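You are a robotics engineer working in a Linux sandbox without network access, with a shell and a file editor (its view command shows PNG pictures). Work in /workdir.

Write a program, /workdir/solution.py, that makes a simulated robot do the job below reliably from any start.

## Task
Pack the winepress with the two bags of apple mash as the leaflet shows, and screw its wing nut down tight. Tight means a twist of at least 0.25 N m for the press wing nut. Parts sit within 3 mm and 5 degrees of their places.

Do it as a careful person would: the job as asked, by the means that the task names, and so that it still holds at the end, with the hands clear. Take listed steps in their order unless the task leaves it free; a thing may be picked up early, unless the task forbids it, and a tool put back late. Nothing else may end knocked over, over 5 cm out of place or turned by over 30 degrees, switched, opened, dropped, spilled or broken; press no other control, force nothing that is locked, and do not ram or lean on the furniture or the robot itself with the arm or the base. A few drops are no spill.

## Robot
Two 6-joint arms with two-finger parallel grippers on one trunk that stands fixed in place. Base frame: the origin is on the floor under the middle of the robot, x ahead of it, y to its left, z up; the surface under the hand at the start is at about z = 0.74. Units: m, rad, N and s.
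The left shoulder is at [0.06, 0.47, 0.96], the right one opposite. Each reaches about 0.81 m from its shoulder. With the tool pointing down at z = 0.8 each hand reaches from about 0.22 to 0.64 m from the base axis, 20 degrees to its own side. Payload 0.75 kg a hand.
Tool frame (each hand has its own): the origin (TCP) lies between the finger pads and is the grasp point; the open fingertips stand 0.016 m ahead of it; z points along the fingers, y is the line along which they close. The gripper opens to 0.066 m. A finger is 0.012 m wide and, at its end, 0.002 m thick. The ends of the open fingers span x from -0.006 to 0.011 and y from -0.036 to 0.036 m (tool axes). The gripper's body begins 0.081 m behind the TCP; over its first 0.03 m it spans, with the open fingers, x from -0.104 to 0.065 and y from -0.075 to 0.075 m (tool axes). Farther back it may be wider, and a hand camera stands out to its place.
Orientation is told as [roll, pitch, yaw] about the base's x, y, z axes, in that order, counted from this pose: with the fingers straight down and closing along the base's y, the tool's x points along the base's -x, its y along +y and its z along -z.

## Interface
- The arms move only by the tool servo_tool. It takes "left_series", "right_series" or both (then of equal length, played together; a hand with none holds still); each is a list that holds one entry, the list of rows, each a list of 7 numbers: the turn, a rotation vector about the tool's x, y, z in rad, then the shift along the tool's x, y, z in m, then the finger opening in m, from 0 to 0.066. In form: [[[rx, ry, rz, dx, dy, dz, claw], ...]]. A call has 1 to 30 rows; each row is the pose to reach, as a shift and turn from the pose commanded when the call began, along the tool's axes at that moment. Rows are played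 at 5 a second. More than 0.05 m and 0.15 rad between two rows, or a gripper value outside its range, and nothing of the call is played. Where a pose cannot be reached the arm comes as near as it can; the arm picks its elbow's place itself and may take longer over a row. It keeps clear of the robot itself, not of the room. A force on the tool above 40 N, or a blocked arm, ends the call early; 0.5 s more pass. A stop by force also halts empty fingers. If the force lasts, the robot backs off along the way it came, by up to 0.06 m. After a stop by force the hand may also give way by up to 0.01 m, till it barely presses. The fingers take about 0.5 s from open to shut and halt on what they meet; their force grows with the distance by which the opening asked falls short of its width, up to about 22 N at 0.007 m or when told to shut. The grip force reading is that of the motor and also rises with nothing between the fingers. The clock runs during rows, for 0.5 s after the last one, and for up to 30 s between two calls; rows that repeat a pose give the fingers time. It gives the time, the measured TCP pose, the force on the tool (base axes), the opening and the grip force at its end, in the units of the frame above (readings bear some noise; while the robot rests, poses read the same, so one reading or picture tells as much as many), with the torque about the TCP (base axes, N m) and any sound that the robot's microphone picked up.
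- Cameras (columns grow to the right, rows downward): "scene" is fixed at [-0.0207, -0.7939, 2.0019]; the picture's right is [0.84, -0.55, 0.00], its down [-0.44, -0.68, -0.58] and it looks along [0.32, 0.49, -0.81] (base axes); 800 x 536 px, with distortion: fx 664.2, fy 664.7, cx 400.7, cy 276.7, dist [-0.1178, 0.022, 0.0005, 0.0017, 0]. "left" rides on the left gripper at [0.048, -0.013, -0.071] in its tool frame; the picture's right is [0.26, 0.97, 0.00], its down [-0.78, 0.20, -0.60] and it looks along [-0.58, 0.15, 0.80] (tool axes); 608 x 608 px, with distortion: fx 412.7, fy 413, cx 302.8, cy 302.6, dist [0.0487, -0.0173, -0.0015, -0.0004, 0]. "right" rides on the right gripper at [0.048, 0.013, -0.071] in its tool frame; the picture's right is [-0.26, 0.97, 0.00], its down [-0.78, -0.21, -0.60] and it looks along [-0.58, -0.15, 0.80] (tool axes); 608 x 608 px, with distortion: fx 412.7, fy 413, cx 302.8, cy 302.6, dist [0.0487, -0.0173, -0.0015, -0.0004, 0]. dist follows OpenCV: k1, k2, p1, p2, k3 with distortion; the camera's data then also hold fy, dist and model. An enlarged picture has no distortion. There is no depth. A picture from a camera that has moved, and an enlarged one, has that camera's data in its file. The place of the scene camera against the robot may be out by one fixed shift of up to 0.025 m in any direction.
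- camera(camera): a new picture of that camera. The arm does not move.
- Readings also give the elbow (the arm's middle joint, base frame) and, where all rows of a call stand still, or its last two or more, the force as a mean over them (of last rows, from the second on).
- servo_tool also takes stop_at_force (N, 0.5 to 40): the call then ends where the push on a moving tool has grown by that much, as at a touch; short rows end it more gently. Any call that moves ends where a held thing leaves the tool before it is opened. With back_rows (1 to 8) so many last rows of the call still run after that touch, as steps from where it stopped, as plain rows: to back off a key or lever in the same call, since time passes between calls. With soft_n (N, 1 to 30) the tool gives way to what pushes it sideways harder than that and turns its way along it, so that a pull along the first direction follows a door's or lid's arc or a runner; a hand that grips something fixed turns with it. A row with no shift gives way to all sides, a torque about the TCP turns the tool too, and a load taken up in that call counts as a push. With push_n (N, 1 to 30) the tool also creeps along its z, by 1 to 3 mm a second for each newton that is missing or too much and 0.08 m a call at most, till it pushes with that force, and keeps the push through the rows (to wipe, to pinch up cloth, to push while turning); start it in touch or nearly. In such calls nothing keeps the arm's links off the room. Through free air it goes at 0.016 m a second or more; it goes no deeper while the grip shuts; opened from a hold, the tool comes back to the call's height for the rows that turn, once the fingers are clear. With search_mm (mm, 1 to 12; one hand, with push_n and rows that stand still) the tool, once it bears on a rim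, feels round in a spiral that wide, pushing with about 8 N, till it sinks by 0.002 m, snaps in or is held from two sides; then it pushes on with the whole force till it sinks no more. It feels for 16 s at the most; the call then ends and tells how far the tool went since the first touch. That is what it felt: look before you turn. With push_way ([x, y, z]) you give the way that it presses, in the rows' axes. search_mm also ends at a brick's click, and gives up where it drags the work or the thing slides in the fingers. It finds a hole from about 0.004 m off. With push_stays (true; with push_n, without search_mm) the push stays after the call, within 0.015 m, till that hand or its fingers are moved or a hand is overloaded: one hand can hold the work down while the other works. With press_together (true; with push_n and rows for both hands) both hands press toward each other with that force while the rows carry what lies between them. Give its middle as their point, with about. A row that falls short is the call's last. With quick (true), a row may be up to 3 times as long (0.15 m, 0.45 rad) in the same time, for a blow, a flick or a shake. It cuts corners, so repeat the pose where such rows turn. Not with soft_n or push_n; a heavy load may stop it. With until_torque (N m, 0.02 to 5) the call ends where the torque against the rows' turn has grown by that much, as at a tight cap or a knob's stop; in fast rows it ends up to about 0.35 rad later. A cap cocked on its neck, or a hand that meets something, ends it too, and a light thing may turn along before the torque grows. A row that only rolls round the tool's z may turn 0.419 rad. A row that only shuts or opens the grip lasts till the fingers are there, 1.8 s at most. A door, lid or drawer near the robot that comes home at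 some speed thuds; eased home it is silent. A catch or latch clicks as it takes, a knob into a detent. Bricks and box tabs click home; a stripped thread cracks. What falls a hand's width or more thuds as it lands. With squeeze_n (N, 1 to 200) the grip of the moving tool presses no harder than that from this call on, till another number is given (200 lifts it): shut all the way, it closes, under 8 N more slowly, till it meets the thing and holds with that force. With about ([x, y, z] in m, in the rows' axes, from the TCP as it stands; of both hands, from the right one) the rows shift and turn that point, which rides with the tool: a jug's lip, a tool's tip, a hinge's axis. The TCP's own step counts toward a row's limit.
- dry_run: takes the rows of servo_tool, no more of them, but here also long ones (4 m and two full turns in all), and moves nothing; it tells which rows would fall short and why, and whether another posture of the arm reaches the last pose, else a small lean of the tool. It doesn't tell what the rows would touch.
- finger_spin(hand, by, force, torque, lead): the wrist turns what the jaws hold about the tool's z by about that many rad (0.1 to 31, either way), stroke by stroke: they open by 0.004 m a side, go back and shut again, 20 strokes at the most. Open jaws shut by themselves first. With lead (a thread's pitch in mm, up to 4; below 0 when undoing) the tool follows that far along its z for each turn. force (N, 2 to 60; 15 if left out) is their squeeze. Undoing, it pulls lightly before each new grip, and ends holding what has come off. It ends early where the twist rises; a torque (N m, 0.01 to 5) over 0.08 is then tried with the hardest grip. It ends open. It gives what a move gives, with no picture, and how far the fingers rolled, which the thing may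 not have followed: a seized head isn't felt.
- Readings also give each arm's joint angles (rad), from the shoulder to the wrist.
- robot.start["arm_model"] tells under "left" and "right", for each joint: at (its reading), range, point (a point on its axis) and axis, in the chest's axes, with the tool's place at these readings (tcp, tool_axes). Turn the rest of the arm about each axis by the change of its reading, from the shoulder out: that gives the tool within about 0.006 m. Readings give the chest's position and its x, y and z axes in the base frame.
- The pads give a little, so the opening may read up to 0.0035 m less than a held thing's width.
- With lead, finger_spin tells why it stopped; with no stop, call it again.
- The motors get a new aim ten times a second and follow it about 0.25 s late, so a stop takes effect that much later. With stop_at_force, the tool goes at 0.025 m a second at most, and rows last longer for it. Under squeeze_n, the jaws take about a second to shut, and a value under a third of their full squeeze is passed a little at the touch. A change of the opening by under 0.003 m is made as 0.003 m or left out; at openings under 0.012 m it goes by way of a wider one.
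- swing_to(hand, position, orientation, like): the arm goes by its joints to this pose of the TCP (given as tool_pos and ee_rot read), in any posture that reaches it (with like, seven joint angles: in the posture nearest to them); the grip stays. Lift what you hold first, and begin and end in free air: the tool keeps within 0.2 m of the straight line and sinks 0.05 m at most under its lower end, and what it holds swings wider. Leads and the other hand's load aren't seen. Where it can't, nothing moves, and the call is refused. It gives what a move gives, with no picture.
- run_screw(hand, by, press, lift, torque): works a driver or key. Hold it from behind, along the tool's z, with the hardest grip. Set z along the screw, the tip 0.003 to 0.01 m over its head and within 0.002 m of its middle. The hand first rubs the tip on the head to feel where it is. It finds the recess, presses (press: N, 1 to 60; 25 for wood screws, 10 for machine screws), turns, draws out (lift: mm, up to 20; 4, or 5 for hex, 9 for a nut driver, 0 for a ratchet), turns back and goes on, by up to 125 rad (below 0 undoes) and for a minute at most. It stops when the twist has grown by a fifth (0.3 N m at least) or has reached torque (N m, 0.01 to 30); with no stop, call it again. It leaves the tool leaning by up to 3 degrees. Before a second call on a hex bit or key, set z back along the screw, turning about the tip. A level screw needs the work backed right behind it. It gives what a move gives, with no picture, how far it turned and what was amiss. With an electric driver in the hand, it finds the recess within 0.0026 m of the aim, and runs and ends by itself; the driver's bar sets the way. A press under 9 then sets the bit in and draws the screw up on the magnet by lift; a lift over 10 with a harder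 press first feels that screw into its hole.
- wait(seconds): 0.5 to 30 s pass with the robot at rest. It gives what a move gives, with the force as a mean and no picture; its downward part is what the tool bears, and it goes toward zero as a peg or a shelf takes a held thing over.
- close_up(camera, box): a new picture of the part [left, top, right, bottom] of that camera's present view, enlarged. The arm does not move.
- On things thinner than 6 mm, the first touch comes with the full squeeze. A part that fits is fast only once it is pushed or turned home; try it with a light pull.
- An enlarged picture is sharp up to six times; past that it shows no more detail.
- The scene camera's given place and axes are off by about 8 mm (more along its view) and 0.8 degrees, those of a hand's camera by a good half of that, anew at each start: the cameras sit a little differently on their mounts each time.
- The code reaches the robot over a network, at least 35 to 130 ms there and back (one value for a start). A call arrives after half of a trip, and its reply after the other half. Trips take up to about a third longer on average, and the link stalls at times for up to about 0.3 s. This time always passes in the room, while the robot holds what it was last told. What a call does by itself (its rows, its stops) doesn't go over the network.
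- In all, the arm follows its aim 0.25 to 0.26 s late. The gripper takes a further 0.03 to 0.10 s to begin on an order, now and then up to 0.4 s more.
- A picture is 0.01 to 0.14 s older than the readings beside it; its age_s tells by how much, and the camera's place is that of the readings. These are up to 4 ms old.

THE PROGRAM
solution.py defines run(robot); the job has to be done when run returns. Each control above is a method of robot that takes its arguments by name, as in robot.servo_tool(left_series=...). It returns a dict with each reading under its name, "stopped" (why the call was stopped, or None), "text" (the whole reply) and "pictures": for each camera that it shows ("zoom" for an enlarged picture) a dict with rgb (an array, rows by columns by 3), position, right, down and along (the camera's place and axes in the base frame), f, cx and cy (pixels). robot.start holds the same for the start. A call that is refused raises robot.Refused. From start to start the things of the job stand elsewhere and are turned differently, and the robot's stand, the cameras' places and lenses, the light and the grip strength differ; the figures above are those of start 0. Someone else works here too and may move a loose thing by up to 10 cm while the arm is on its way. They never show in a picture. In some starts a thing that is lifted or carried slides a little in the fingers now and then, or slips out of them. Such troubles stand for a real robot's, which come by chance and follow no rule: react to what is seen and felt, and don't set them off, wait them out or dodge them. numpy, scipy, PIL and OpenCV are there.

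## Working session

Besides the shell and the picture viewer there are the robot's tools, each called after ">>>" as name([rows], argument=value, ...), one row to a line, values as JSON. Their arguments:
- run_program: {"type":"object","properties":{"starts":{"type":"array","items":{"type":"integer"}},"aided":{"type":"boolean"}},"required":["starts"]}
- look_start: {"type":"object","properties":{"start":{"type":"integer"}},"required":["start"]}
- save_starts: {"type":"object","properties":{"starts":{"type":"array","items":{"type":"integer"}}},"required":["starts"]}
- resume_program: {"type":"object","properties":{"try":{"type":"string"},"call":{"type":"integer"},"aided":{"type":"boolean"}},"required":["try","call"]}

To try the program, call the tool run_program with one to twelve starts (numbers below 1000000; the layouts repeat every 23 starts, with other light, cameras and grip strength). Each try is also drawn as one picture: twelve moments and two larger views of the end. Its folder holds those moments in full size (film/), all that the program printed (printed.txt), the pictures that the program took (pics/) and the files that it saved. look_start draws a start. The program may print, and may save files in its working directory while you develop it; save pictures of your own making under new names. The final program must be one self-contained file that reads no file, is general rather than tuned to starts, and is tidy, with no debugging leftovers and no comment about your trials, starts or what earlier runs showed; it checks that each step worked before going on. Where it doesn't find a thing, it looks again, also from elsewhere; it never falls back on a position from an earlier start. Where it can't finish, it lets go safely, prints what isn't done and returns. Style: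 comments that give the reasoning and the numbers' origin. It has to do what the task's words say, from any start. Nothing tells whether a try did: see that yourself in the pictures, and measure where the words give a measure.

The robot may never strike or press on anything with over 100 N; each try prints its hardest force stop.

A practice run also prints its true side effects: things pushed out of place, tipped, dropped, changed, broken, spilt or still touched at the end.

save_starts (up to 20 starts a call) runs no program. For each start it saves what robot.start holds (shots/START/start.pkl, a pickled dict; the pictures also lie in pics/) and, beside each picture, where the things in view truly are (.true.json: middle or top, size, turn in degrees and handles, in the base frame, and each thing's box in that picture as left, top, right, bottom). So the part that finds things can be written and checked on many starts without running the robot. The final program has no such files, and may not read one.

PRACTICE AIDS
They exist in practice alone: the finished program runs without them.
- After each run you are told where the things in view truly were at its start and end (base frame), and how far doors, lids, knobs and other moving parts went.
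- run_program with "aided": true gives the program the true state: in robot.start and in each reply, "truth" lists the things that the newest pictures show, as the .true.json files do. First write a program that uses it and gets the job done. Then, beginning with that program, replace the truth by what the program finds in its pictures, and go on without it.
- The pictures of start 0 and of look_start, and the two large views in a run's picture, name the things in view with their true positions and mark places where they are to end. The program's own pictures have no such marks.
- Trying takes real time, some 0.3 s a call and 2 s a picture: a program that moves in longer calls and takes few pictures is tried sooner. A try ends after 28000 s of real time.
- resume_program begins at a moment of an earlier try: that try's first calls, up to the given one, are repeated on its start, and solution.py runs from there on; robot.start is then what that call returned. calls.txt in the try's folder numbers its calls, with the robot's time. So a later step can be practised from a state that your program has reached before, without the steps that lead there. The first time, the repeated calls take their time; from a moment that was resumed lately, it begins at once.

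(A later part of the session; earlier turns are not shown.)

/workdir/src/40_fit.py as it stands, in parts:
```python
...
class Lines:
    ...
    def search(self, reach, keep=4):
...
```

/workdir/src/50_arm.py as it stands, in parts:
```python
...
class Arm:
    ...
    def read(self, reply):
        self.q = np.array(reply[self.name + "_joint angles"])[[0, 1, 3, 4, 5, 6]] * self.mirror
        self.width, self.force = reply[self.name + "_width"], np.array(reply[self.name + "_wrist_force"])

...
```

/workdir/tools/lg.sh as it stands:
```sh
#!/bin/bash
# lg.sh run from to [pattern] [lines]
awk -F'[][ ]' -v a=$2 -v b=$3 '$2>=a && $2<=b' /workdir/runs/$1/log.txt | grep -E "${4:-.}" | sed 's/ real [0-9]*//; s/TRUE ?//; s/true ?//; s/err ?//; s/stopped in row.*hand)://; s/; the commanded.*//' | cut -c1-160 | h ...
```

```bash
cd /workdir && ls runs/053_start289 | grep -v '^f[0-9]' | head -20; tools/lg.sh 053_start289 787 1050 "." 260 | cut -c1-170 | grep -v "^\[[0-9 ]*\] FIT" | head -150
```

```text
calls.txt
e0074.jpg
e0155.jpg
e0174.jpg
e0180.jpg
e0293.jpg
e0399.jpg
e0413.jpg
e0443.jpg
e0535.jpg
e0591.jpg
e0609.jpg
e0661.jpg
e0723.jpg
e0739.jpg
exam_1048.pkl
exam_1177.pkl
exam_1186.pkl
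exam_1286.pkl
exam_1558.pkl
[787 1099] EXAMINE [ 0.47 -0.11  0.87] 3
[787 1099] PUT f446 bag True 140 0.96 <-1.6 -1.1 0.0 | -0.0 -0.0 -0.2> 
[787 1099] PUT f448 basket half True 722 0.81 <-0.0 0.3 -0.0 | -0.0 -0.0 -0.0> 
[787 1099] PUT f450 pin True 96 0.89 <-0.2 -0.5 -0.0 | 0.0 -0.0 3.1> 
[787 1099] PUT f452 pin True 102 0.85 <0.8 -0.2 -0.0 | 0.0 0.0 2.5> 
[787 1099] PUT f454 bag True 133 0.86 <-1.1 0.3 0.0 | -0.0 0.0 0.4> 
[787 1099] PUT f456 basket half True 1343 0.83 <-0.5 0.8 0.0 | -0.0 0.0 -0.2> 
[787 1099] CHECKED
[787 1099] checkpoint 787
[788 1099] PICK board left [0.52 0.2  0.76] site [ 28. -22.  24.] lean 43 
[791 1114]   locate f457 board 163 0.98 
[797 1120]   locate f458 board 299 0.96 
[803 1126]   locate f459 board 466 0.91 
[806 1129]   load f460 True 0.91 slid <0.4 0.7 0.3 | -0.1 -0.5 -0.0>  f440 295 0.84 fix [ 0.   0.1 -0. ] 0.13 w 17.2 F [ 2.  -1.9 -2.3]
[812 1151]   watch True [-105.  -91.  111.]
[814 1151]   load f462 True 0.93 slid <0.3 0.5 0.3 | -0.2 -0.3 0.2>  f461 504 0.85 fix [-0.7 -0.9  0.1] 0.36 w 17.2 F [-2.3  1.3 -0.3]
[821 1157]   load f464 True 0.92 slid <0.4 0.4 0.3 | -0.2 -0.4 0.0>  f463 637 0.88 fix [-0.4 -0.4 -1.1] 0.40 w 17.2 F [ 0.6 -1.   1.1]
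[826 1160]   load f466 True 0.91 slid <0.4 0.7 0.0 | -0.2 -0.2 -0.1>  f465 556 0.85 fix [-0.7 -0.8 -1.3] 0.41 w 17.2 F [-2.8  4.3 -0.9]
[826 1160]  guided <1.0 0.1 0.4 | -0.1 -0.2 -0.2> 
[830 1163]   load f468 True 0.92 slid <0.3 0.7 0.2 | -0.1 -0.3 0.1>  f467 664 0.89 fix [-0.7 -1.4  0.8] 0.33 w 17.2 F [-4.9  5.3 -1.3]
[837 1169]   load f470 True 0.93 slid <0.4 0.6 0.3 | -0.2 -0.3 0.0>  f469 632 0.88 fix [-0.8 -1.3  0.2] 0.42 w 17.2 F [-4.   4.3  0. ]
[845 1175]   load f472 True 0.88 slid <0.3 0.5 0.2 | -0.3 -0.2 0.1>  f471 732 0.90 fix [-0.6 -0.7 -1. ] 0.41 w 17.2 F [-2.6  2.8 -1.9]
[845 1175]  guided <2.1 -2.5 -10.6 | -0.7 -0.1 0.1> 
[852 1181]   load f474 True 0.86 slid <0.4 0.4 0.3 | -0.2 -0.1 0.0>  f473 745 0.89 fix [-0.4 -1.1  0.2] 0.30 w 17.2 F [ 3.7 -4.4 -0.2]
[859 1187]   load f476 True 0.86 slid <0.3 0.3 0.3 | -0.0 0.1 0.2>  f475 764 0.92 fix [-0.8 -1.1 -0.3] 0.42 w 17.2 F [ 1.3 -1.5 -2.8]
[866 1192]   load f478 True 0.88 slid <0.4 0.4 0.4 | 0.1 0.0 0.0>  f477 743 0.91 fix [-0.5 -1.1  0.8] 0.36 w 17.2 F [-1.5  1.1 -2.2]
[866 1192]  guided <-1.4 -0.1 2.2 | 0.1 0.0 -0.1> 
[870 1195]   load f480 True 0.87 slid <0.3 0.5 0.3 | 0.1 0.2 0.0>  f479 772 0.93 fix [-0.7 -1.1  0.1] 0.34 w 17.2 F [ 5.9 -5.3  0.2]
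[870 1195]  pressed <-2.5 -1.2 0.4 | 0.1 0.3 0.3> 
[877 1201]   load f482 True 0.89 slid <0.4 0.7 0.4 | 0.2 0.2 -0.1>  f481 744 0.88 fix [-1.  -0.9 -0.2] 0.57 w 17.2 F [ 7.9 -6.3 -1.5]
[884 1207]   load f484 True 0.87 slid <0.4 0.4 0.5 | 0.2 0.1 -0.1>  f483 727 0.90 fix [-0.2 -0.8  0.4] 0.36 w 17.2 F [ 1.  -0.8 -1.7]
[891 1212]   load f486 True 0.84 slid <0.3 0.6 0.5 | 0.4 0.2 0.1>  f485 742 0.91 fix [ 0.2 -1.1  0.3] 0.27 w 17.2 F [-4.   5.1  1.6]
[891 1212]  centred <-0.3 0.5 0.5 | 0.1 0.4 0.3> 
[898 1218] PUT f490 board True 576 0.94 <-1.6 -0.4 0.2 | -0.0 -0.1 -1.2> 
[898 1218] checkpoint 898
[899 1218] PICK board right [ 0.45 -0.11  0.89] site [28. 12. 24.] lean 28 
[902 1230]   locate f492 board 135 0.95 
[908 1236]   locate f494 board 288 0.95 
[914 1242]   locate f496 board 474 0.95 
[921 1254]   watch True [-94. 116.  91.]
[923 1254]   load f498 True 0.92 slid <0.0 0.8 1.0 | 0.2 -0.3 0.2>  f497 423 0.90 fix [-0.5  0.1 -0.3] 0.19 w 17.2 F [-2.6 -2.1 -0.4]
[929 1259]   load f500 True 0.90 slid <0.0 0.8 0.9 | 0.3 -0.5 0.2>  f499 411 0.87 fix [-0.4 -0.2 -0.9] 0.23 w 17.2 F [ 3.1  3.  -0.6]
[929 1259]  centred <-0.8 0.2 1.5 | 0.1 -0.5 -0.1> 
[936 1265] PUT f504 board True 636 0.95 <-0.5 0.4 0.3 | 0.0 -0.1 -0.2> 
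[936 1265] SET STRAIGHT
[936 1265] checkpoint 936
[937 1265] PICK board left [0.33 0.23 0.75] site [28.  0. 24.] lean 1 
[942 1281]   locate f505 board 181 0.86 
[948 1287]   locate f506 board 377 0.92 
[952 1291]   locate f507 board 608 0.91 
[955 1294]   load f508 True 0.84 slid <0.3 -0.2 0.6 | 0.0 -0.5 -0.1>  f502 494 0.89 fix [-0.4 -0.3 -0.4] 0.13 w 17.2 F [-0.6 -0.8 -3.2]
[958 1304]   load f509 True 0.93 slid <0.3 0.0 -5.4 | 0.4 -0.2 0.2>   w 17.2 F [-2.2  3.5 -0.6]
[963 1311]   locate f510 board 174 0.99 
[963 1311] SET DOWN True
[963 1311] checkpoint 963
[964 1311] PICK board right [0.39 0.05 0.75] site [ 28. -12.  24.] lean 28 
[967 1321]   locate f511 board 176 0.98 
[971 1325]   locate f512 board 369 0.97 
[975 1329]   locate f513 board 594 0.96 
[979 1334]   load f514 True 0.94 slid <0.1 0.6 0.4 | 0.5 0.3 0.5>   w 17.2 F [-0.3  1.8 -2.9]
[987 1389]   watch True [-143.  117.   77.]
[989 1389]   load f516 True 0.88 slid <0.0 0.1 -1.7 | -2.7 -0.2 0.2>  f515 551 0.79 fix [ 0.2 -0.4 -1. ] 0.22 w 17.2 F [-0.7  0.4  1.1]
[995 1394]   load f518 True 0.93 slid <0.1 0.1 -1.5 | -3.0 -0.4 0.3>  f517 523 0.86 fix [ 0.5 -0.3 -0.7] 0.12 w 17.2 F [-4.4 -2.5 -0.7]
[995 1394]  guided <-0.5 -0.2 0.8 | -0.6 -0.5 0.3> 
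[1002 1401]   load f520 True 0.90 slid <0.1 -0.0 -1.5 | -2.8 -0.5 0.2>  f519 635 0.86 fix [ 0.3 -0.6 -0.9] 0.21 w 17.2 F [ 0.5 -0.8  1.1]
[1002 1401]  guided <0.3 -0.7 -1.0 | 0.0 0.0 -0.1> 
[1009 1407]   load f522 True 0.88 slid <0.0 0.3 -0.7 | -0.7 -0.3 0.5>  f521 627 0.86 fix [ 0.7 -0.6 -0.4] 0.15 w 17.2 F [ 4.7  1.  -2.1]
[1016 1413]   load f524 True 0.90 slid <-0.0 0.3 -0.7 | -0.7 -0.0 0.5>  f523 643 0.87 fix [ 0.1 -0.3 -1.8] 0.31 w 17.2 F [-3.9 -2.3 -1.1]
[1023 1419]   load f526 True 0.89 slid <0.0 0.2 -0.9 | -0.6 -0.3 0.5>  f525 596 0.87 fix [ 0.2 -0.2 -1.1] 0.24 w 17.2 F [-0.9  0.8 -0.7]
[1023 1419]  guided <-0.2 -0.2 0.8 | -0.1 -0.5 -0.1> 
[1027 1422]   load f528 True 0.90 slid <-0.0 0.3 -0.8 | -0.9 -0.1 0.4>  f527 664 0.87 fix [ 0.1  0.1 -0.7] 0.31 w 17.2 F [-4.1 -2.   0.7]
[1027 1422]  pressed <0.7 1.2 0.3 | -0.0 0.3 -0.1> 
[1030 1423]   load f530 True 0.84 slid <0.1 0.3 -0.7 | -0.9 -0.3 0.5>  f529 655 0.84 fix [ 0.4 -0.3 -1.1] 0.28 w 17.2 F [-2.  -1.8 -1.4]
[1030 1423]  centred <0.3 -0.0 1.5 | -0.0 0.1 -0.0> 
[1037 1430] PUT f534 board True 567 0.92 <-0.4 0.2 0.2 | 0.0 -0.1 -0.2> 
[1037 1430] checkpoint 1037
[1048 1461] EXAMINE [ 0.47 -0.11  0.87] 3
[1048 1461] PUT f538 board True 351 0.94 <-0.4 0.1 0.0 | 0.0 -0.0 -0.2> 
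[1048 1461] PUT f540 board True 448 0.88 <-0.5 0.2 0.1 | 0.0 -0.0 -0.2> 
[1048 1461] PUT f542 basket half True 601 0.80 <-1.3 0.6 -0.0 | 0.0 -0.0 -0.1> 
[1048 1461] PUT f544 pin True 113 0.89 <-1.9 0.9 -0.0 | -0.0 -0.0 -1.6> 
[1048 1461] PUT f546 pin True 92 0.78 <-2.0 0.7 0.0 | 0.0 -0.0 -0.8> 
[1048 1461] PUT f548 basket half True 1071 0.84 <2.6 -0.9 0.0 | 0.0 -0.0 0.1> 
[1048 1461] CHECKED
[1048 1461] checkpoint 1048
[1049 1461] PICK block right [ 0.39 -0.35  0.75] site [14.  0. 14.] lean 28 
```

```bash
cd /workdir && cat src/55_kinds.py src/25_parts.py
```

```text
# ---------------------------------------------------------------- how each part is held and where it goes

PAD = np.array([3.7, 0, 8]) * MM    # middle of the fingertips' gripping faces, in the tool's axes
DOWN = np.diag([-1.0, 1.0, -1.0])   # the tool's axes when it points down and closes along y


LEANS = np.r_[0, 10, -10, np.arange(20, 181, 8), -np.arange(20, 180, 8)]
ALONG_X, ALONG_Y, ALONG_Z = about(2, np.pi / 2), np.eye(3), about(0, np.pi / 2)     # ways for the fingers to close


class Kind:
    """A sort of part. `sites` are the places to pinch it: point and width in mm, way of closing
    and a cost; `spare` ones serve only when it has fallen over. At each site the hand may lean
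    about the closing line, which clears the spindle and lengthens the reach, and face either way.
    `way` leads into the part's place: (outwards, upwards) in mm. `period` is the turn after which
    it looks alike; one that is `two_faced` also does so upside down. `rests` are the ways to set it
    down on the table: its attitude as it is let go, and how it moves on from there, in its own axes."""

    def __init__(self, name, shape, count, period, sites=(), spare=(), way=(), rough=0.3 * MM, two_faced=False,
                 rests=((np.eye(3), np.eye(4)),)):
        self.name, self.shape, self.count, self.period, self.rough = name, shape, count, period, rough
        self.two_faced, self.rests = two_faced, rests
        self.way, rows = np.array(way) * MM, []
        for index, (point, width, axes, cost) in enumerate([*sites, *spare]):
            # Tipping the closing line as well makes the part turn as it is gripped: a last resort.
            for roll in (0,) if cost else (0, 14, -14, 25, -25, 34, -34):
                for lean in LEANS[abs(LEANS) <= 60] if roll else LEANS:
                    for flip in (0, np.pi):
                        rot = axes @ about(0, roll * DEG) @ about(1, lean * DEG) @ DOWN @ about(2, flip)
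                        rows.append((pose((point + abs(roll) / 8 * UP) * MM, rot) @ pose(-PAD), axes[:, 1] * np.cos(flip),
                                     (width + abs(roll) / 4) * MM, cost + (4 + abs(roll) / 5 if roll else 0),
                                     index < len(sites) and abs(lean) <= 60, roll == 0))
        if rows:
            self.grasps, self.normals, self.widths, self.costs, self.usual, self.true = map(np.array, zip(*rows))


def bag_site(along, height):
    back = np.sqrt(53 ** 2 - max(abs(along) - 5, 0) ** 2)
    return ((9 + back) / 2, along, height), back - 9, ALONG_X, abs(along) / 20 + abs(height - 50) / 20


def toppling(tilt):
    """A pin can't stand on the table. Let go at a tilt, it falls flat about the tips of its prongs."""
    tips, rise = np.array([0, 0, -24 * MM]), np.sign(tilt) * (3.7 - 2.2 * abs(np.sin(tilt * DEG))) * (abs(tilt) < 90) * MM
    return about(0, tilt * DEG), pose(tips, about(0, (90 * np.sign(tilt) - tilt) * DEG)) @ pose((0, rise, 0) - tips)


def flopping(tilt):
    """A nut held by the rim of its flange can't be set down level. Let go at a tilt, it falls about the opposite rim."""
    rim = np.array([0, -np.sign(tilt) * 34 * MM, 0])
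    return about(0, tilt * DEG), pose(rim, about(0, -tilt * DEG)) @ pose(-rim)


def stave_site(angle, height, cost, thickness=9.9):
    return about(2, angle) @ (57.3 + thickness / 2, 0, height), thickness, about(2, angle) @ ALONG_X, cost


BAGS = Kind("bag", BAG, 2, 2 * np.pi, [bag_site(y, z) for y in (0, 16, -16, 21, -21) for z in (50, 56)],
            [bag_site(y, z) for y in (0, 21, -21) for z in (14, 34)], [(14, 40), (7, 6), (0, 4)], rough=0.9 * MM, two_faced=True)
# The fingers take a stave's top, where they stay above the bag and the outer one bears on the hoop.
BASKETS = Kind("basket half", BASKET, 2, 2 * np.pi, [stave_site(a, 86, round(abs(a) - 0.19, 1) * 1.5) for a in STAVES[1:-1]],
               [stave_site(a, 8, 1 + abs(a), 7.7) for a in STAVES] + [stave_site(a, z, 2, 7.7) for a in STAVES[::7] for z in (42, 52)],
               [(9, 95), (9, 20), (0, 4)])
PINS = Kind("pin", PIN, 2, np.pi, [((0, 0, 13), 8, ALONG_Y, 0), ((0, 0, 12), 32, ALONG_X, 0.3)],
            [((0, y, z), width, axes, 1) for y in (5, -5) for z, width, axes in ((10, 32, ALONG_X), (10, 20, ALONG_Z))],
            [(0, 42), (0, 27)], rests=[toppling(side * tilt) for tilt in (90, 60, 25) for side in (1, -1)])
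BOARDS = Kind("board", BOARD, 2, 2 * np.pi, [((28.3, y, 24.5), 17.7, ALONG_X, abs(y) / 25) for y in (0, 12, -12, 22, -22)],
              [((32, 0, 6), 46, ALONG_X, 1)] + [((x, y, 7), 14, ALONG_Z, 1) for x, y in ((48, 0), (10, 26), (10, -26))],
              [(14, 30), (-1.1, 18), (-0.6, 4)])
BLOCKS = Kind("block", BLOCK, 4, np.pi, [((x, 0, 14), 24, ALONG_Y, (x / 22) ** 2) for x in (0, 14, -14, 22, -22, 31, -31)],
              [((x, y, 11), 22, ALONG_Z, 0.5) for x in (22, -22, 32, -32) for y in (2, -2)], [(8, 25), (0, 4)], two_faced=True)
NUTS = Kind("wing nut", NUT, 1, np.pi, [((0, 0, 22), 31.2, about(2, a * DEG), abs(a) / 30) for a in (0, 15, -15, 30, -30)],
            [((x, 0, 22), 13, ALONG_Y, 5) for x in (42, -42)] + [((0, y, 3.3), 6.7, ALONG_Z, 1) for y in (27, -27)],
            [(0, 28), (0, 11)], rests=[flopping(tilt) for tilt in (0, 45, -45)])
HOLDERS = Kind("pin holder", HOLDER, 1, np.pi)
KINDS = (BASKETS, BAGS, HOLDERS, BOARDS, NUTS, BLOCKS, PINS)      # the bulkiest first


class Thing(Body):
    """A loose part. `place` is the place in the press that it has been put to, if any, and `inspected`
    its pose there as last measured with care."""

    def __init__(self, kind, at):
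        super().__init__(kind.shape, at, rough=kind.rough)
        self.kind, self.place, self.inspected, self.creep = kind, None, at, np.zeros(3)
        self.times_put = self.fumbles = 0
        self.resting = self.checked = False

    @property
    def middle(self):
        return apply(self.pose, self.shape.middle)

    @property
    def slides_home(self):
        return self.place is not None and self.resting and self.place.miss(self.pose) < 2

    @property
    def least_share(self):
        """Of its edges that must show for it to count as seen. A pin's head loses up to half in its own shadow."""
        return 0.4 if self.kind is PINS else 0.55

    @property
    def upright(self):
        return self.pose[2, 2] > np.cos(12 * DEG)


class Place:
    """Where a part belongs: a frame whose x points away from the spindle, and the turns about its z at
    which the part is right. It may be aimed a little off that, by `lead`: mm along x and y, and degrees."""

    def __init__(self, kind, frame, turns=(0,), lead=(0, 0, 0)):
        self.kind, self.frame, self.turns, self.lead = kind, frame, np.array(turns, float), np.multiply(lead, (MM, MM, DEG))

    def target(self, turned_by, out=0.0, up=0.0, aimed=True):
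        x, y, yaw = aimed * self.lead
        return self.frame @ flat(out + x, y, up, turned_by + yaw)

    def nearest_turn(self, at):
        return self.turns[abs(wrap(self.turns - yaw_of(inv(self.frame) @ at))).argmin()]

    def miss(self, at, fresh=False):
        """How far a part at this pose is from the place, as a share of the 3 mm and 5 degrees allowed. A `fresh`
        one is judged by where it was aimed, and a fresh basket half by 2.5 degrees, lest the pins miss its
        sockets. The nut needs no such check: the spindle centres it."""
        target, middle = self.target(self.nearest_turn(at), aimed=fresh), self.kind.shape.middle
        shift = apply(at, middle) - apply(target, middle)
        turned_by = norm(turn_of((inv(target) @ at)[:3, :3])) * (2 if fresh and self.kind is BASKETS else 1)
        return (self.kind is not NUTS) * max(norm(shift) / (3 * MM), turned_by / (5 * DEG))


def leaflet_steps(press):
    """The places, step by step as the leaflet has them. The heights are those of the parts piled
    up: platform 64, bags 68, boards 30, blocks 22; the baskets stand on the tray's floor. A bag is aimed
    outwards since it settles towards the rib, and a board lest the next one land on its edge. As the nut
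    comes tight, its flange drags the upper blocks clockwise by a few mm and degrees, so they are aimed the other way."""
    def pair(kind, out, height, angle=0.0, **more):
        return [Place(kind, press @ flat(yaw=angle + half) @ flat(out * MM, 0, height * MM), **more) for half in (0, np.pi)]

    across = (np.pi / 2, -np.pi / 2)
    return [pair(BAGS, 0, 64, lead=(0.5, 0, 0)), pair(BASKETS, 0, 56), pair(PINS, SOCKET[1], 146, np.pi / 2, turns=across),
            pair(BOARDS, 0, 132, lead=(0.6, 0, 0)), pair(BLOCKS, 28, 162, np.pi / 2, turns=across),
            pair(BLOCKS, 28, 184, turns=across, lead=(0, 1.5, 1.5)),
            [Place(NUTS, press @ flat(z=217 * MM), np.arange(24) * 15 * DEG)]]


# ---------------------------------------------------------------- the things (mm, measured in pictures)

def press_shape():
    """Origin on the table under the spindle, the spout towards -x, the rib along y. Pieces reach
    into one another, because a hollow corner shows only as a soft shadow and makes a poor edge."""
    rib = [[(-1.5, y, 51), (1.5, y, 51), (1.5, y, 67.5), (0, y, 72), (-1.5, y, 67.5)] for y in (-80, 80)]
    pieces = [(RED, lathe([(83.5, 49.5), (88, 56)], 24)), (RED, lathe([(55, 51), (55, 60.5), (52.1, 64)], 40)),
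              (RED, rib), (BLACK, lathe([(6.7, 55), (6.7, 226.5), (5, 228.6)], 16))]
    pieces += [(RED, rings) for rings in hoop([(85, 70), (90, 70), (90, 57), (85, 51)], 0, 2 * np.pi, 48)]
    leg = [box(88, 100, -8.1, 8.1, 5.5, 0)[0], box(51, 74, -8.1, 8.1, 49.5, 0)[0]]
    for angle in (0, 120 * DEG, -120 * DEG):
        pieces += [(RED, turned(rings, (0, 0, angle))) for rings in (box(84.8, 121.3, -12.4, 12.4, 0, 5.5), leg)]
    return Shape(pieces + [(RED, box(-108, -89, -5.5, 5.5, 47, 54.5)), (RED, box(-115.5, -107, -5.5, 5.5, 37.5, 48.5))])


def bag_shape():
    """As for all half-round parts: origin under the middle of the arc, which bulges along x."""
    levels = ((46.5, 12.8, 0), (51.5, 11, 6.2), (52.2, 9.9, 59.6), (50, 11.5, 65.5), (44, 13.9, 68.3))
    return Shape([(CLOTH, [[(x + 0.4, 0.98 * y, z) for x, y in segment(r, cut, 15)] for r, cut, z in levels])])


def basket_shape():
    pieces = [(WOOD, turned(box(57.4, 65, -9.1, 9.1, 0, 89.6), (0, 0, a))) for a in STAVES]
    for low, high in ((15.8, 30), (72, 86)):
        band = [(65.9, low), (67.5, low), (67.5, high), (65.9, high)]
        pieces += [(RED, rings) for rings in hoop(band, -85.8 * DEG, 85.8 * DEG, 16)]
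    return Shape(pieces + [(RED, lathe([(6.85, 70), (6.85, 90)], 16, SOCKET[0], side * SOCKET[1])) for side in (1, -1)])


def board_shape():
    wing = [(2, 8.7)] + arc(55.1, 9.1 * DEG, 87.9 * DEG, 9)
    outlines = wing, [(x, -y) for x, y in wing], [(9, 8.7), (9, -8.7)] + arc(55.1, -9.1 * DEG, 9.1 * DEG, 3)
    return Shape([(BROWN, prism(outline, 0, 13.3)) for outline in outlines]
                 + [(BROWN, box(19.6, 37.2, -38.9, 38.9, 13.3, 29.3))])


def pin_shape():
    """Origin under the head, which is wide along x; the two prongs hang below."""
    head = [(-15.8, 0), (15.8, 0), (15.8, 16.7), (12, 19.9), (-12, 19.9), (-15.8, 16.7)]
    return Shape([(BLACK, [[(x, y, z) for x, z in head] for y in (-3.7, 3.7)])]
                 + [(BLACK, lathe([(2.2, -24), (2.2, 0)], 12, side * SOCKET[0], 0)) for side in (1, -1)])


def nut_shape():
    """Origin under the flange, the wings along x."""
    pieces = [lathe([(34.1, 0), (34.1, 3.8), (15.5, 7.1)], 32), lathe([(15.5, 7.1), (15.5, 33.6)], 24)]
    for profile in ([(5.4, 10), (5.4, 47)], [(5.4, 46), (7.9, 51.4), (8, 57), (4, 61)]):
        pieces += [turned(lathe(profile, 12), (0, side * np.pi / 2, 0)) + (0, 0, 24.9) for side in (1, -1)]
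    return Shape([(BLACK, rings) for rings in pieces])


def finger_pieces(side, fat=0.0):
    """In the tool's axes, with the gripping face at y = 0, and fatter all round if asked."""
    levels = ((-1.3, 8.7, 0, 1.7, 14), (-15.3, 16.3, 3.9, 19.5, -25), (-25, 22, 6, 24, -52))
    rings = np.array([box(x0 - fat, x1 + fat, y0 - fat, y1 + fat, z + fat, 0)[0]
                      for x0, x1, y0, y1, z in levels]) * (1, side, 1)
    return [(BLACK, rings[:2]), (BLACK, rings[1:]), (BLACK, np.array(box(-25, 31, 6, 24, -74, -42)) * (1, side, 1))]


def palm_shape(side):
    """Rail, motor, the housing behind the hand and the hand camera on its stalk."""
    boxes = ((-21, 21, -75, 75, -100, -74), (-39, 22, -30, 30, -165, -86), (-114, -39, -26, 26, -142, -96),
             (21, 65, -13 * side - 13, -13 * side + 13, -96, -73))
    return Shape([(BLACK, box(*b)) for b in boxes])


@lru_cache
def limb_shape(length):
    return Shape([(BLACK, lathe([(42, -25), (42, length / MM + 25)], 8))])


STAVES = np.linspace(-75, 75, 8) * DEG
SOCKET = (10.8, 75.5)
PRESS, BAG, BASKET, BOARD, PIN, NUT = (press_shape(), bag_shape(), basket_shape(), board_shape(),
                                       pin_shape(), nut_shape())
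BLOCK = Shape([(WOOD, box(-42.3, 42.3, -11.9, 11.9, 0.3, 21.5))])        # 85 x 24 x 22, less its rounded edges
HOLDER = Shape([(WOOD, box(-50, 50, -26, 26, 0, 30))])
FULL_HOLDER = Shape([(WOOD, box(-50, 50, -26, 26, 0, 30))] + [(BLACK, box(x - 4, x + 4, -16, 16, 30, 50)) for x in (26, -26)])
HOLES = [flat(x * MM, 0, 30 * MM, np.pi / 2) for x in (26, -26)]      # where the pins stand in their holder
FINGERS, FAT_FINGERS = ({side: Shape(finger_pieces(side, fat)) for side in (1, -1)} for fat in (0.0, 1.2))
FINGER_TIPS, FINGER_ROOTS = ({side: Shape(finger_pieces(side)[part]) for side in (1, -1)} for part in (slice(1), slice(1, 3)))
# An A3 sheet that leans back by 30 degrees, in strips so that its slope shows in the height map.
LEAFLET = Shape([(PAPER, [box(x, 151, -210, 210, z, z)[0] for x, z in ((0.577 * low, low), (0.577 * low + 25, low + 43))])
                 for low in range(0, 257, 43)])
```

```bash
cd /workdir && cat > /tmp/final_miss.py <<'E'
import re,glob,sys,numpy as np
rows=[]
for d in sorted(glob.glob('runs/04[3-6]_start*')+glob.glob('runs/05[23]_start*')):
    try: L=open(d+'/log.txt').read().splitlines()
    except: continue
    idx=[i for i,l in enumerate(L) if 'EXAMINE' in l]
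    if not idx: continue
    last={}
    # last two examinations
    out=[]
    for l in L[idx[-1]:]:
        m=re.search(r'PUT f\d+ (.*?) (True|False) \d+ \S+ <(\S+) (\S+) (\S+) \| (\S+) (\S+) (\S+)>',l)
        if m and m[2]=='True':
            v=np.array([float(x) for x in m.groups()[2:]])
            out.append((m[1],np.hypot(v[0],v[1]),abs(v[5])))
    s={}
    for k,a,b in out:
        s[k]=(max(s.get(k,(0,0))[0],a),max(s.get(k,(0,0))[1],b))
    rows.append((d,s))
for k in ('basket half','pin','board','block'):
    a=np.array([s[k] for d,s in rows if k in s])
    print(k,len(a),'shift pct 50/80/90/95/100',np.percentile(a[:,0],[50,80,90,95,100]).round(2),'turn',np.percentile(a[:,1],[50,80,90,95,100]).round(2))
for d,s in rows:
    w={k:(round(a,1),b) for k,(a,b) in s.items() if k not in('bag','wing nut') and (a>2.1 or b>3.5)}
    if w: print(d,w)
E
python3 /tmp/final_miss.py; grep -n "PUT" dev/hook.py
```

```text
basket half 64 shift pct 50/80/90/95/100 [0.94 1.31 1.49 1.75 2.82] turn [0.5  0.64 0.8  0.98 1.1 ]
pin 63 shift pct 50/80/90/95/100 [1.12 1.46 1.68 1.83 2.15] turn [1.1  1.7  2.34 2.6  3.3 ]
board 63 shift pct 50/80/90/95/100 [0.72 1.04 1.14 1.21 1.6 ] turn [0.3  0.6  0.68 0.7  1.4 ]
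block 63 shift pct 50/80/90/95/100 [1.14 1.71 1.86 2.38 3.16] turn [1.   1.7  1.98 2.1  3.5 ]
runs/043_start244 {'block': (np.float64(2.4), np.float64(0.5))}
runs/044_start256 {'block': (np.float64(3.2), np.float64(3.5))}
runs/045_start270 {'block': (np.float64(2.6), np.float64(1.8))}
runs/045_start278 {'block': (np.float64(2.3), np.float64(1.6))}
runs/052_start1071 {'block': (np.float64(2.9), np.float64(1.3))}
runs/053_start16103 {'block': (np.float64(2.4), np.float64(1.7))}
runs/053_start289 {'basket half': (np.float64(2.8), np.float64(0.3)), 'pin': (np.float64(2.2), np.float64(2.0))}
136:        note('PUT f%d' % _D.n, t.kind.name, t.resting, _sup(t), _dev(t.pose, T, t.shape), 'TRUE', _true_dev(t, T), 'real %.0f' % (time.time() - _D.t0))
```

```bash
cd /workdir && tools/lg.sh 053_start294 0 3000 "TROUBLE|SOUND|LOSE|PICK|MADE OUT|TOOK|STRAIGHT|SHOVE|SET DOWN|HANDED|FLIP|STOP|stopped" 140 | cut -c1-160; grep -n -i "stop" runs/053_start294/calls.txt | cut -c1-200 | head
```

```text
[62 149] PICK bag right [0.41 0.1  0.77] site [ 30. -16.  50.] lean 28 
[134 234] PICK bag right [ 0.49 -0.06  0.84] site [ 30. -21.  50.] lean 20 
[190 296] SET STRAIGHT
[191 296] PICK bag left [0.43 0.23 0.77] site [ 30. -21.  56.] lean 29 
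[290 422] PICK basket half right [ 0.59 -0.23  0.79] site [ 61. -12.  86.] lean 28 
[361 500] PICK basket half right [ 0.42 -0.05  0.84] site [ 61. -12.  86.] lean 28 
[385 528] SET STRAIGHT
[386 528] PICK basket half left [0.56 0.04 0.79] site [ 53. -33.  86.] lean 20 
[413 599] SET DOWN True
[414 599] PICK basket half right [ 0.31 -0.13  0.79] site [ 61. -12.  86.] lean 28 
[473 705] PICK pin right [ 0.31 -0.25  0.77] site [ 0.  0. 13.] lean 10 
[554 819] LOSE basket half [ 0.43 -0.06  0.84]
[554 819] LOSE pin [ 0.45 -0.13  0.88]
[574 865] MADE OUT f317 basket half None
[574 865] MADE OUT f344 pin None
[585 903] MADE OUT f372 basket half [ 0.42 -0.06  0.84] up [-0.01  0.01  1.  ] 
[585 903] MADE OUT f404 pin None
[591 931] MADE OUT f436 pin None
[600 965] MADE OUT f465 pin None
[610 993] MADE OUT f497 pin None
[626 1034] PICK pin right [ 0.45 -0.13  0.88] site [ 0.  0. 12.] lean 60 
[652 1089] STOPPED servo_tool  the force on the tool passed its limit at 40 N (the readings are from after the stop)
[654 1092] LOSE pin [ 0.53 -0.19  0.75]
[654 1092] SET DOWN True
[654 1092] TOOK OFF pin
[668 1115] MADE OUT f569 pin [ 0.53 -0.19  0.75] up [ 0.01 -1.    0.  ] 
[668 1115] PICK basket half right [ 0.42 -0.06  0.84] site [ 61. -12.  86.] lean 28 
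[733 1180] PICK basket half right [ 0.5  -0.05  0.84] site [ 61. -12.  86.] lean 36 
[768 1221] SET STRAIGHT
[779 1247] PICK pin right [ 0.3  -0.31  0.77] site [ 0.  0. 13.] lean 45 
[862 1368] PICK basket half right [ 0.42 -0.05  0.84] site [ 61. -12.  86.] lean 28 
[907 1421] SET STRAIGHT
[919 1450] PICK pin right [ 0.53 -0.19  0.75] site [ 0. -5. 10.] lean 30 
[982 1555] PICK board left [0.47 0.35 0.76] site [28. 22. 24.] lean 36 
[992 1574] LOSE board [0.47 0.35 0.76]
[992 1574] TROUBLE f724 the board is not where it was
[1006 1596] MADE OUT f756 board [0.48 0.25 0.76] up [0. 0. 1.] 
[1007 1596] PICK board left [0.48 0.25 0.76] site [ 28. -12.  24.] lean 28 
[1098 1699] PICK board left [0.31 0.23 0.76] site [28.  0. 24.] lean 0 
[1120 1739] SET DOWN True
[1121 1739] PICK board right [0.37 0.09 0.76] site [ 28. -12.  24.] lean 28 
[1223 1906] PICK block right [ 0.37 -0.47  0.75] site [-14.   0.  14.] lean 28 
[1273 1990] PICK block right [ 0.6  -0.47  0.75] site [-14.   0.  14.] lean 28 
[1353 2099] PICK block right [ 0.46 -0.08  0.91] site [-14.   0.  14.] lean 28 
[1399 2148] SET STRAIGHT
[1415 2190] PICK block right [ 0.4  -0.37  0.75] site [14.  0. 14.] lean 28 
[1464 2258] PICK block right [ 0.34 -0.03  0.75] site [14.  0. 14.] lean 28 
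[1524 2351] PICK wing nut right [ 0.45 -0.25  0.75] site [ 0.  0. 22.] lean 20 
```

```bash
cd /workdir && tools/lg.sh 053_start294 473 670 "." 260 | cut -c1-170 | grep -v "FIT" | head -110; sed -n 648,656p runs/053_start294/calls.txt | cut -c1-250
```

```text
[473 705] PICK pin right [ 0.31 -0.25  0.77] site [ 0.  0. 13.] lean 10 
[476 717]   locate f233 pin 51 0.67 
[479 720]   locate f234 pin 123 0.74 
[481 722]   locate f235 pin 224 0.81 
[484 726]   load f241 True 0.76 slid <5.5 -0.3 1.0 | -1.3 -9.6 1.1>  f220 433 0.87 fix [ 0.2 -0.8  0.2] 0.48 w 6.8 F [ 0.4  0.3 -2.1]
[490 751]   watch True [-205.   17.   51.]
[492 751]   load f243 True 0.86 slid <4.0 0.4 3.4 | -1.5 -10.5 0.9>  f242 564 0.84 fix [ 2.1 -0.2  0.3] 0.42 w 6.8 F [-1.9 -2.1 -0.9]
[497 755]   load f245 True 0.84 slid <3.9 0.5 3.3 | -1.7 -11.1 1.0>  f244 539 0.86 fix [ 1.5 -0.4  0. ] 0.54 w 6.8 F [ 1.1  1.2 -1.1]
[497 755]  guided <0.3 0.8 0.1 | 0.2 -0.6 0.3> 
[504 760]   load f247 True 0.81 slid <2.7 0.8 2.4 | -1.3 -7.4 1.2>  f246 543 0.84 fix [ 1.9 -0.1  0.5] 0.45 w 6.8 F [ 2.2  2.2 -0.4]
[504 760]  guided <-0.1 0.8 1.4 | 0.8 3.2 0.2> 
[511 767]   load f249 True 0.87 slid <0.1 1.0 1.0 | -0.4 -0.6 0.2>  f248 478 0.86 fix [ 1.4 -0.5 -0.1] 0.46 w 6.8 F [-0.6  0.6  1. ]
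[518 778]   load f251 True 0.90 slid <0.3 0.7 0.6 | -0.3 -0.2 -0.6>  f250 460 0.90 fix [ 0.5 -0.6 -0.7] 0.49 w 6.8 F [-0.7  1.7  0.2]
[518 778]  pressed <-2.8 2.3 0.1 | 0.3 -0.2 -0.5> 
[525 784]   load f253 True 0.91 slid <0.1 0.8 0.8 | -0.0 0.0 -0.8>  f252 458 0.88 fix [-0.3 -0.6 -1.2] 0.57 w 6.8 F [-3.4 -0.5  0. ]
[532 789]   load f255 True 0.93 slid <-0.2 1.0 1.4 | 0.1 0.0 -0.9>  f254 473 0.86 fix [ 0.1 -0.4 -1.2] 0.67 w 6.8 F [-3.  -2.7 -1.2]
[539 794]   load f257 True 0.90 slid <-0.2 1.0 1.4 | 0.1 -0.0 -0.7>  f256 471 0.86 fix [ 0.3 -1.1 -0.6] 0.62 w 6.8 F [ 1.6  3.2 -1.4]
[539 794]  centred <-0.2 0.8 2.5 | 1.1 -0.2 0.4> 
[546 800] PUT f261 pin True 212 0.37 <-4.6 0.9 -0.0 | 0.0 0.0 -13.0> 
[546 800] checkpoint 546
[554 819] EXAMINE [ 0.46 -0.06  0.87] 3
[554 819] LOSE basket half [ 0.43 -0.06  0.84]
[554 819] PUT f265 basket half True 953 0.21 <-5.1 4.8 -0.0 | -0.0 0.0 1.6> 
[554 819] PUT f267 bag True 185 0.83 <-2.1 -0.5 0.0 | -0.0 -0.0 -0.6> 
[554 819] PUT f269 bag True 210 0.86 <-1.9 -1.5 -0.0 | -0.0 0.0 -0.2> 
[554 819] PUT f271 basket half True 1030 0.82 <3.8 0.0 0.0 | -0.0 -0.0 4.9> 
[554 819] LOSE pin [ 0.45 -0.13  0.88]
[554 819] PUT f273 pin True 198 0.43 <-6.2 0.9 -0.0 | -0.0 -0.0 -13.3> 
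[554 819] CHECKED
[554 819] checkpoint 554
[568 845] EXAMINE [ 0.46 -0.06  0.87] 3
[568 845] PUT f285 bag True 191 0.68 <-2.2 -0.4 0.0 | 0.0 -0.0 -1.0> 
[568 845] PUT f287 bag True 188 0.90 <-1.9 -1.8 0.0 | 0.0 0.0 -0.0> 
[568 845] PUT f289 basket half True 1067 0.78 <3.8 -0.0 0.0 | -0.0 -0.0 4.9> 
[568 845] CHECKED
[574 865] EXAMINE [ 0.5  -0.16  0.74] 3
[574 865] MADE OUT f317 basket half None
[574 865] MADE OUT f344 pin None
[585 903] EXAMINE [ 0.43 -0.06  0.76] 3
[585 903] MADE OUT f372 basket half [ 0.42 -0.06  0.84] up [-0.01  0.01  1.  ] 
[585 903] PUT f374 basket half True 1356 0.70 <4.8 5.4 -0.6 | -0.0 0.3 4.0> 
[585 903] MADE OUT f404 pin None
[591 931] EXAMINE [ 0.45 -0.13  0.76] 3
[591 931] MADE OUT f436 pin None
[600 965] EXAMINE [0.87 0.16 0.74] 3
[600 965] MADE OUT f465 pin None
[610 993] EXAMINE [ 0.5  -0.05  0.74] 3
[610 993] MADE OUT f497 pin None
[617 1012] EXAMINE [ 0.46 -0.06  0.87] 3
[617 1012] PUT f504 pin True 108 0.51 <-6.9 3.1 0.0 | 0.0 -0.0 -6.1> 
[617 1012] survey done; missing [] cpu 140
[625 1034] EXAMINE [ 0.46 -0.06  0.87] 3
[625 1034] PUT f508 bag True 138 0.88 <-2.2 -0.5 -0.0 | -0.0 0.0 -0.8> 
[625 1034] PUT f510 bag True 190 0.88 <-2.1 -1.4 0.0 | 0.0 0.0 0.4> 
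[625 1034] PUT f512 basket half True 949 0.85 <3.7 0.2 -0.0 | -0.0 -0.0 5.1> 
[625 1034] PUT f514 basket half True 1107 0.82 <4.5 4.6 -0.1 | -0.0 0.0 4.3> 
[625 1034] PUT f516 pin True 153 0.89 <-11.0 2.1 0.0 | 0.0 -0.0 -13.1> 
[625 1034] CHECKED
[625 1034] checkpoint 625
[626 1034] PICK pin right [ 0.45 -0.13  0.88] site [ 0.  0. 12.] lean 60 
[630 1051]   locate f518 pin 91 0.92 
[633 1054]   locate f520 pin 195 0.93 
[638 1059]   locate f522 pin 312 0.95 
[641 1064]   load f523 True 0.91 slid <0.3 -0.4 -0.2 | -0.4 0.3 -0.5>  f521 1079 0.89 fix [ 0.3 -1.6 -2. ] 0.49 w 30.8 F [ 0.4  0.6 -2.4]
[644 1067]   load f529 True 0.84 slid <0.3 -0.4 -0.1 | -0.3 0.5 -0.6>   w 30.8 F [ 0.6  1.  -1.4]
[649 1085]   load f530 True 0.96 slid <0.3 -0.4 -0.2 | -0.0 0.7 -0.4>   w 30.8 F [-2.3 -1.   0.4]
[652 1089] STOPPED servo_tool  the force on the tool passed its limit at 40 N (the readings are from after the stop)
[654 1092] LOSE pin [ 0.53 -0.19  0.75]
[654 1092] SET DOWN True
[654 1092] TOOK OFF pin
[654 1092] checkpoint 654
[668 1115] EXAMINE [ 0.53 -0.2   0.74] 3
[668 1115] MADE OUT f569 pin [ 0.53 -0.19  0.75] up [ 0.01 -1.    0.  ] 
[668 1115] survey done; missing [] cpu 153
[668 1115] PICK basket half right [ 0.42 -0.06  0.84] site [ 61. -12.  86.] lean 28 
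648 1085.0 s servo_tool
649 1085.1 s camera
650 1086.7 s servo_tool
651 1087.8 s servo_tool
652 1088.6 s servo_tool
653 1090.8 s servo_tool
654 1091.5 s swing_to
655 1093.3 s servo_tool
656 1097.1 s servo_tool
```

```bash
cd /workdir && tools/lg.sh 052_start1071 1000 3000 "PUT f[0-9]* block|CHECKED|TOOK|STRAIGHT|TROUBLE" 60 | cut -c1-150; echo; tools/lg.sh 044_start256 1000 3000 "PUT f[0-9]* block|CHECKED|TOOK|STRAIGHT|TROUBLE" 60 | cut -c1-150 | tail -22
```

```text
[1044 1534] PUT f483 block True 241 0.97 <-0.3 -0.0 0.0 | 0.0 0.0 -0.1> 
[1054 1556] PUT f487 block True 274 0.88 <-1.2 -0.2 0.0 | 0.0 0.0 0.7> 
[1054 1556] PUT f493 block True 241 0.95 <-0.5 -0.2 -0.0 | 0.0 0.0 0.1> 
[1054 1556] PUT f495 block True 134 0.94 <-0.7 0.1 0.0 | 0.0 0.0 0.3> 
[1054 1556] CHECKED
[1136 1685] TROUBLE f526 the right arm fell short of its goal
[1436 2165] PUT f585 block True 177 0.88 <-2.9 -0.1 -0.0 | 0.0 0.0 -1.3> 
[1436 2165] PUT f591 block True 153 0.93 <0.3 -0.1 -0.0 | 0.0 0.0 -1.3> 
[1436 2165] CHECKED

[1045 1528] PUT f517 block True 260 0.96 <0.4 -0.6 0.0 | 0.0 0.0 -0.0> 
[1056 1553] PUT f525 block True 338 0.87 <0.6 -0.4 0.0 | 0.0 0.0 -0.1> 
[1056 1553] PUT f527 block True 223 0.99 <0.3 -0.6 -0.0 | 0.0 0.0 0.1> 
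[1056 1553] CHECKED
[1320 1988] PUT f583 block True 205 0.93 <-0.7 -0.4 -0.0 | 0.0 0.0 -1.5> 
[1320 1988] PUT f585 block True 163 0.93 <0.4 -0.8 -0.0 | 0.0 0.0 -0.9> 
[1320 1988] PUT f587 block True 128 0.95 <3.0 -1.0 -0.0 | 0.0 0.0 -3.5> 
[1320 1988] CHECKED
```

```bash
cd /workdir && grep -n "def " src/70_bench.py && sed -n '/def inspect/,/def undisturbed/p' src/70_bench.py | head -120; sed -n 125,140p dev/hook.py
```

```text
8:def spread_of(across, up, tilt, yaw):
12:def as_hiders(bodies):
16:def loosen(views, spot):
26:    def __init__(self, robot):
35:    def bodies(self, without=()):
38:    def room(self, arm, without=(), alone=True):
43:    def travel(self, arm, goal, berth=WIDE):
48:    def park(self, arm):
52:    def viewpoints(self, arm, spot, distances, berth, also=()):
64:    def watch(self, arm, targets):
73:        def merit(q):
85:    def picture(self, camera, box=None):
91:    def overview(self, sharp=False):
102:    def clear_overview(self):
113:    def look(self, arm, spot):
120:    def refit(self, views, spot, across, thing=None, within=0.16):
132:    def locate(self, thing, views, across):
138:    def views_of_press(self, arm, doubtful=None):
163:    def see_load(self, arm, views):
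169:        def tried(start, slack, reaches):
187:    def inspect(self, thing, views, buried=False):
207:    def undisturbed(self):
222:    def missing(self, kind):
225:    def held(self, thing):
228:    def lose(self, thing):
237:    def survey(self):
262:    def look_round(self, spot, distances):
280:    def check_press(self):
288:    def inspect_all(self, views, spot):
302:    def buried(self, thing):
306:    def examine(self, spot):
314:    def add_missing(self, views, spot):
327:    def vacancies(self, kind):
330:    def pin_in_hole(self, views):
343:    def make_out(self, kind, views, spot):
350:        def tried(at):
382:    def set_up(self):
398:    def take_stock(self):
420:    def spot_press(self, evidence):
436:    def find_fixtures(self, view):
446:    def find_parts(self, view):
464:    def see_fingers(self, arm):
482:    def calibrate(self, arm):
    def inspect(self, thing, views, buried=False):
        """Fit a part that has been put in: once level on its seat, which gives the sharper answer,
        and once free. It rests on its seat unless the free fit matches clearly better. One that is
        `buried` under others can't have gone; if it matches poorly, it lies in their shadow."""
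        seated = flat(*thing.middle[:2], thing.place.frame[2, 3], yaw_of(thing.pose)) @ pose(-thing.shape.middle * (1, 1, 0))
        results = []
        for at, spread, bonus in ((seated, spread_of(3, 0.1, 0.1, 3), 0.1), (thing.pose, spread_of(3, 3, 3, 3), 0)):
            thing.expect(at, spread)
            results.append((support(fit(views, self.bodies(), (7, 3, 1.5)), thing)[1] + bonus, bonus > 0, thing.pose))
        share, level, at = max(results, key=lambda result: result[0])
        if share < 0.6 and buried:
            thing.expect(thing.inspected)
            return True
        thing.expect(at)
        thing.inspected = at
        thing.resting = level or thing.kind is NUTS and at[2, 3] < seated[2, 3]      # it may be some way down its thread
        if share < 0.6:
            self.lose(thing)
        return share >= 0.6

    def undisturbed(self):
    def inspect_all(self, views, spot):
        seated = [t for t in self.things if t.place and t.kind is not NUTS]
        for t in seated:
            t.expect(t.pose, spread_of(2, 0.1, 0.1, 2) if t.resting else spread_of(3, 3, 3, 3))
        loosen(views, spot)
        every = fit(views, self.fixtures + seated + as_hiders(t for t in self.things if t not in seated), (6, 3, 1.5))
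        for view in views:
            view.camera.expect(view.camera.pose)
        plain = [t for t in seated if support(every, t)[0] > (40 if t.kind is PINS else 120)]
        for t in seated:
            t.expect(t.pose if t in plain else t.guess)
        for t in plain:
            self.inspect(t, views, self.buried(t))

    def buried(self, thing):
        gaps = (t.middle - thing.middle for t in self.things if t.place and t.resting)
        return any(gap[2] > MM and norm(gap[:2]) < 44 * MM for gap in gaps)

    def examine(self, spot):
        """Add the missing parts that lie near a spot."""
        views = self.look_round(spot, (0.24, 0.32))
        if views:
            self.area = widened(self.area, views)
            self.refit(views, spot, 5)
            self.add_missing(views, spot)

    def add_missing(self, views, spot):
        for kind in KINDS:
            for _ in range(self.missing(kind)):
                thing = kind is PINS and self.pin_in_hole(views) or self.make_out(kind, views, spot)
                if thing is None:
                    break
                self.things.append(thing)
                for place in self.vacancies(kind):
                    if offset(kind.shape, thing.pose, place.target(place.nearest_turn(thing.pose))) < (18 if kind is NUTS else 12) * MM:
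                        thing.place = place
                        self.inspect(thing, views)
                        break

    def vacancies(self, kind):
        return [p for places in self.steps for p in places if p.kind is kind and not any(t.place is p for t in self.things)]

    def pin_in_hole(self, views):
        """A pin not yet known that stands in the holder or the baskets' sockets, where only its head shows, or None."""
        holes = [t.pose @ hole for t in self.things for hole in HOLES if t.kind is HOLDERS]
        holes += [place.target(place.turns[0]) for place in self.vacancies(PINS) if not self.vacancies(BASKETS)]
        for pin in (Thing(PINS, at) for at in holes):
            if all(norm(pin.middle - t.middle) > 0.02 for t in self.things if t.kind is PINS):
                pin.expect(pin.pose, spread_of(3, 3, 3, 3), pose(pin.middle))
                count, share = support(fit(views, [pin] + as_hiders(self.bodies()), (7, 4, 2)), pin)
                pin.expect(pin.pose)
                if count > 40 and share > pin.least_share:
                    return pin
        return None

    def make_out(self, kind, views, spot):
        """The part of this kind that the views show near a spot, lying in any attitude, or None."""
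        shape, hiders = kind.shape, as_hiders(self.bodies())
        evidences = [Evidence(view, hiders, self.area) for view in views]
        usual = [place.target(place.turns[0]) for place in self.vacancies(kind)] + [t.pose for t in self.lost if t.kind is kind]
        flips = [pose(shape.middle, about(axis, np.pi)) @ pose(-shape.middle) for axis in range(3)]

        def tried(at):
            thing = Thing(kind, at)
            thing.expect(at, spread_of(6, 6, 8, 8), pose(thing.middle))
            loosen(views, thing.middle)
            count, share = support(fit(views, [thing] + hiders, (9, 4, 2)), thing)
            points = apply(thing.pose, shape.cloud(shape.radius / 9))[None].astype(np.float32)
            sound = (gaps_to(points[0, :, None], hiders, MM) < -4 * MM).mean() < 0.2
            stray = sum(evidence.cover(shape, points)[0] for evidence in evidences) / (len(views) * shape.radius ** 2)
            for view in views:
                view.camera.expect(view.camera.guess)
            likely = sound and stray > 0.05
            return count * (share - 0.4) * (1 if likely else 0.01), thing, likely and count * (share - 0.6) > 8

        starts = [settled(shape, at) for at in tumbled(shape, evidences, spot, self.chance)]
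        starts += [at for at in usual if norm(at[:3, 3] - spot) < 0.2]
        best = max((tried(at) for at in starts), key=lambda result: result[0])
        # The best may still be the wrong way round, or caught on a neighbouring edge.
        jolts = [step(self.chance.normal(0, (0.08 * shape.radius,) * 3 + (0.08, 0.08, 0.2))) for _ in range(10)]
        for change in flips + jolts:
            best = max(best, tried(settled(shape, best[1].pose @ change)), key=lambda result: result[0])
        for change in flips:
            best = max(best, tried(best[1].pose @ change), key=lambda result: result[0])
        _, thing, plain = best
        at = thing.pose @ flips[0] if kind.two_faced and thing.pose[2, 2] < 0 else thing.pose
        middle = apply(at, shape.middle)
        if at[2, 2] > np.cos(5 * DEG) and abs(at[2, 3] - TABLE) < 8 * MM:
            at = pose(middle, about(2, yaw_of(at))) @ pose(-shape.middle)
        thing.expect(at)
        return thing if plain else None

    # -- at the start

    def set_up(self):
        """Park the arms and take stock, beginning anew if any of it fails. At the start the hands
        are high over everything, so they need no route."""
        for _ in range(3):
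            try:
def _(r, b, arm, views):
    note('  load f%d' % _D.n, '%s %.2f' % (r, arm.grip_seen), 'slid', _dev(arm.grip, _D.lay, arm.load.shape), 'err', _err(arm.load), getattr(_D, 'fixnote', ''), 'w %.1f' % (arm.width / MM), 'F', arm.force); _D.fixnote = ''
_squared = squared_up
def squared_up(*a): _D.lay = _squared(*a); return _D.lay
@after(Packer, 'guide')
def _(r, p, arm, target, *a): note(' guided' if r else ' CAUGHT', _dev(arm.load.pose, target, arm.load.shape), 'true', _true_dev(arm.load, target))
_inspect = Bench.inspect
def _i(b, t, views, *a):
    try: return _inspect(b, t, views, *a)
    finally:
        T = t.place.target(t.place.nearest_turn(t.pose))
        note('PUT f%d' % _D.n, t.kind.name, t.resting, _sup(t), _dev(t.pose, T, t.shape), 'TRUE', _true_dev(t, T), 'real %.0f' % (time.time() - _D.t0))
Bench.inspect = _i
def _nut(): return [(t['foot_top_z'][0], t['yaw'], t.get('tilt')) for t in _D.truth if 'nut' in t['name']]
@after(Crank, 'see_nut')
def _(r, c, *a): note('NUT f%d' % _D.n, c.arm.name, 'lean %.0f' % (np.arccos(-c.rot[2, 2]) / DEG), _sup(c.nut), 'z %.1f yaw %.0f' % ((c.height - TABLE) / MM, yaw_of(c.nut.pose) / DEG), _nut())
```

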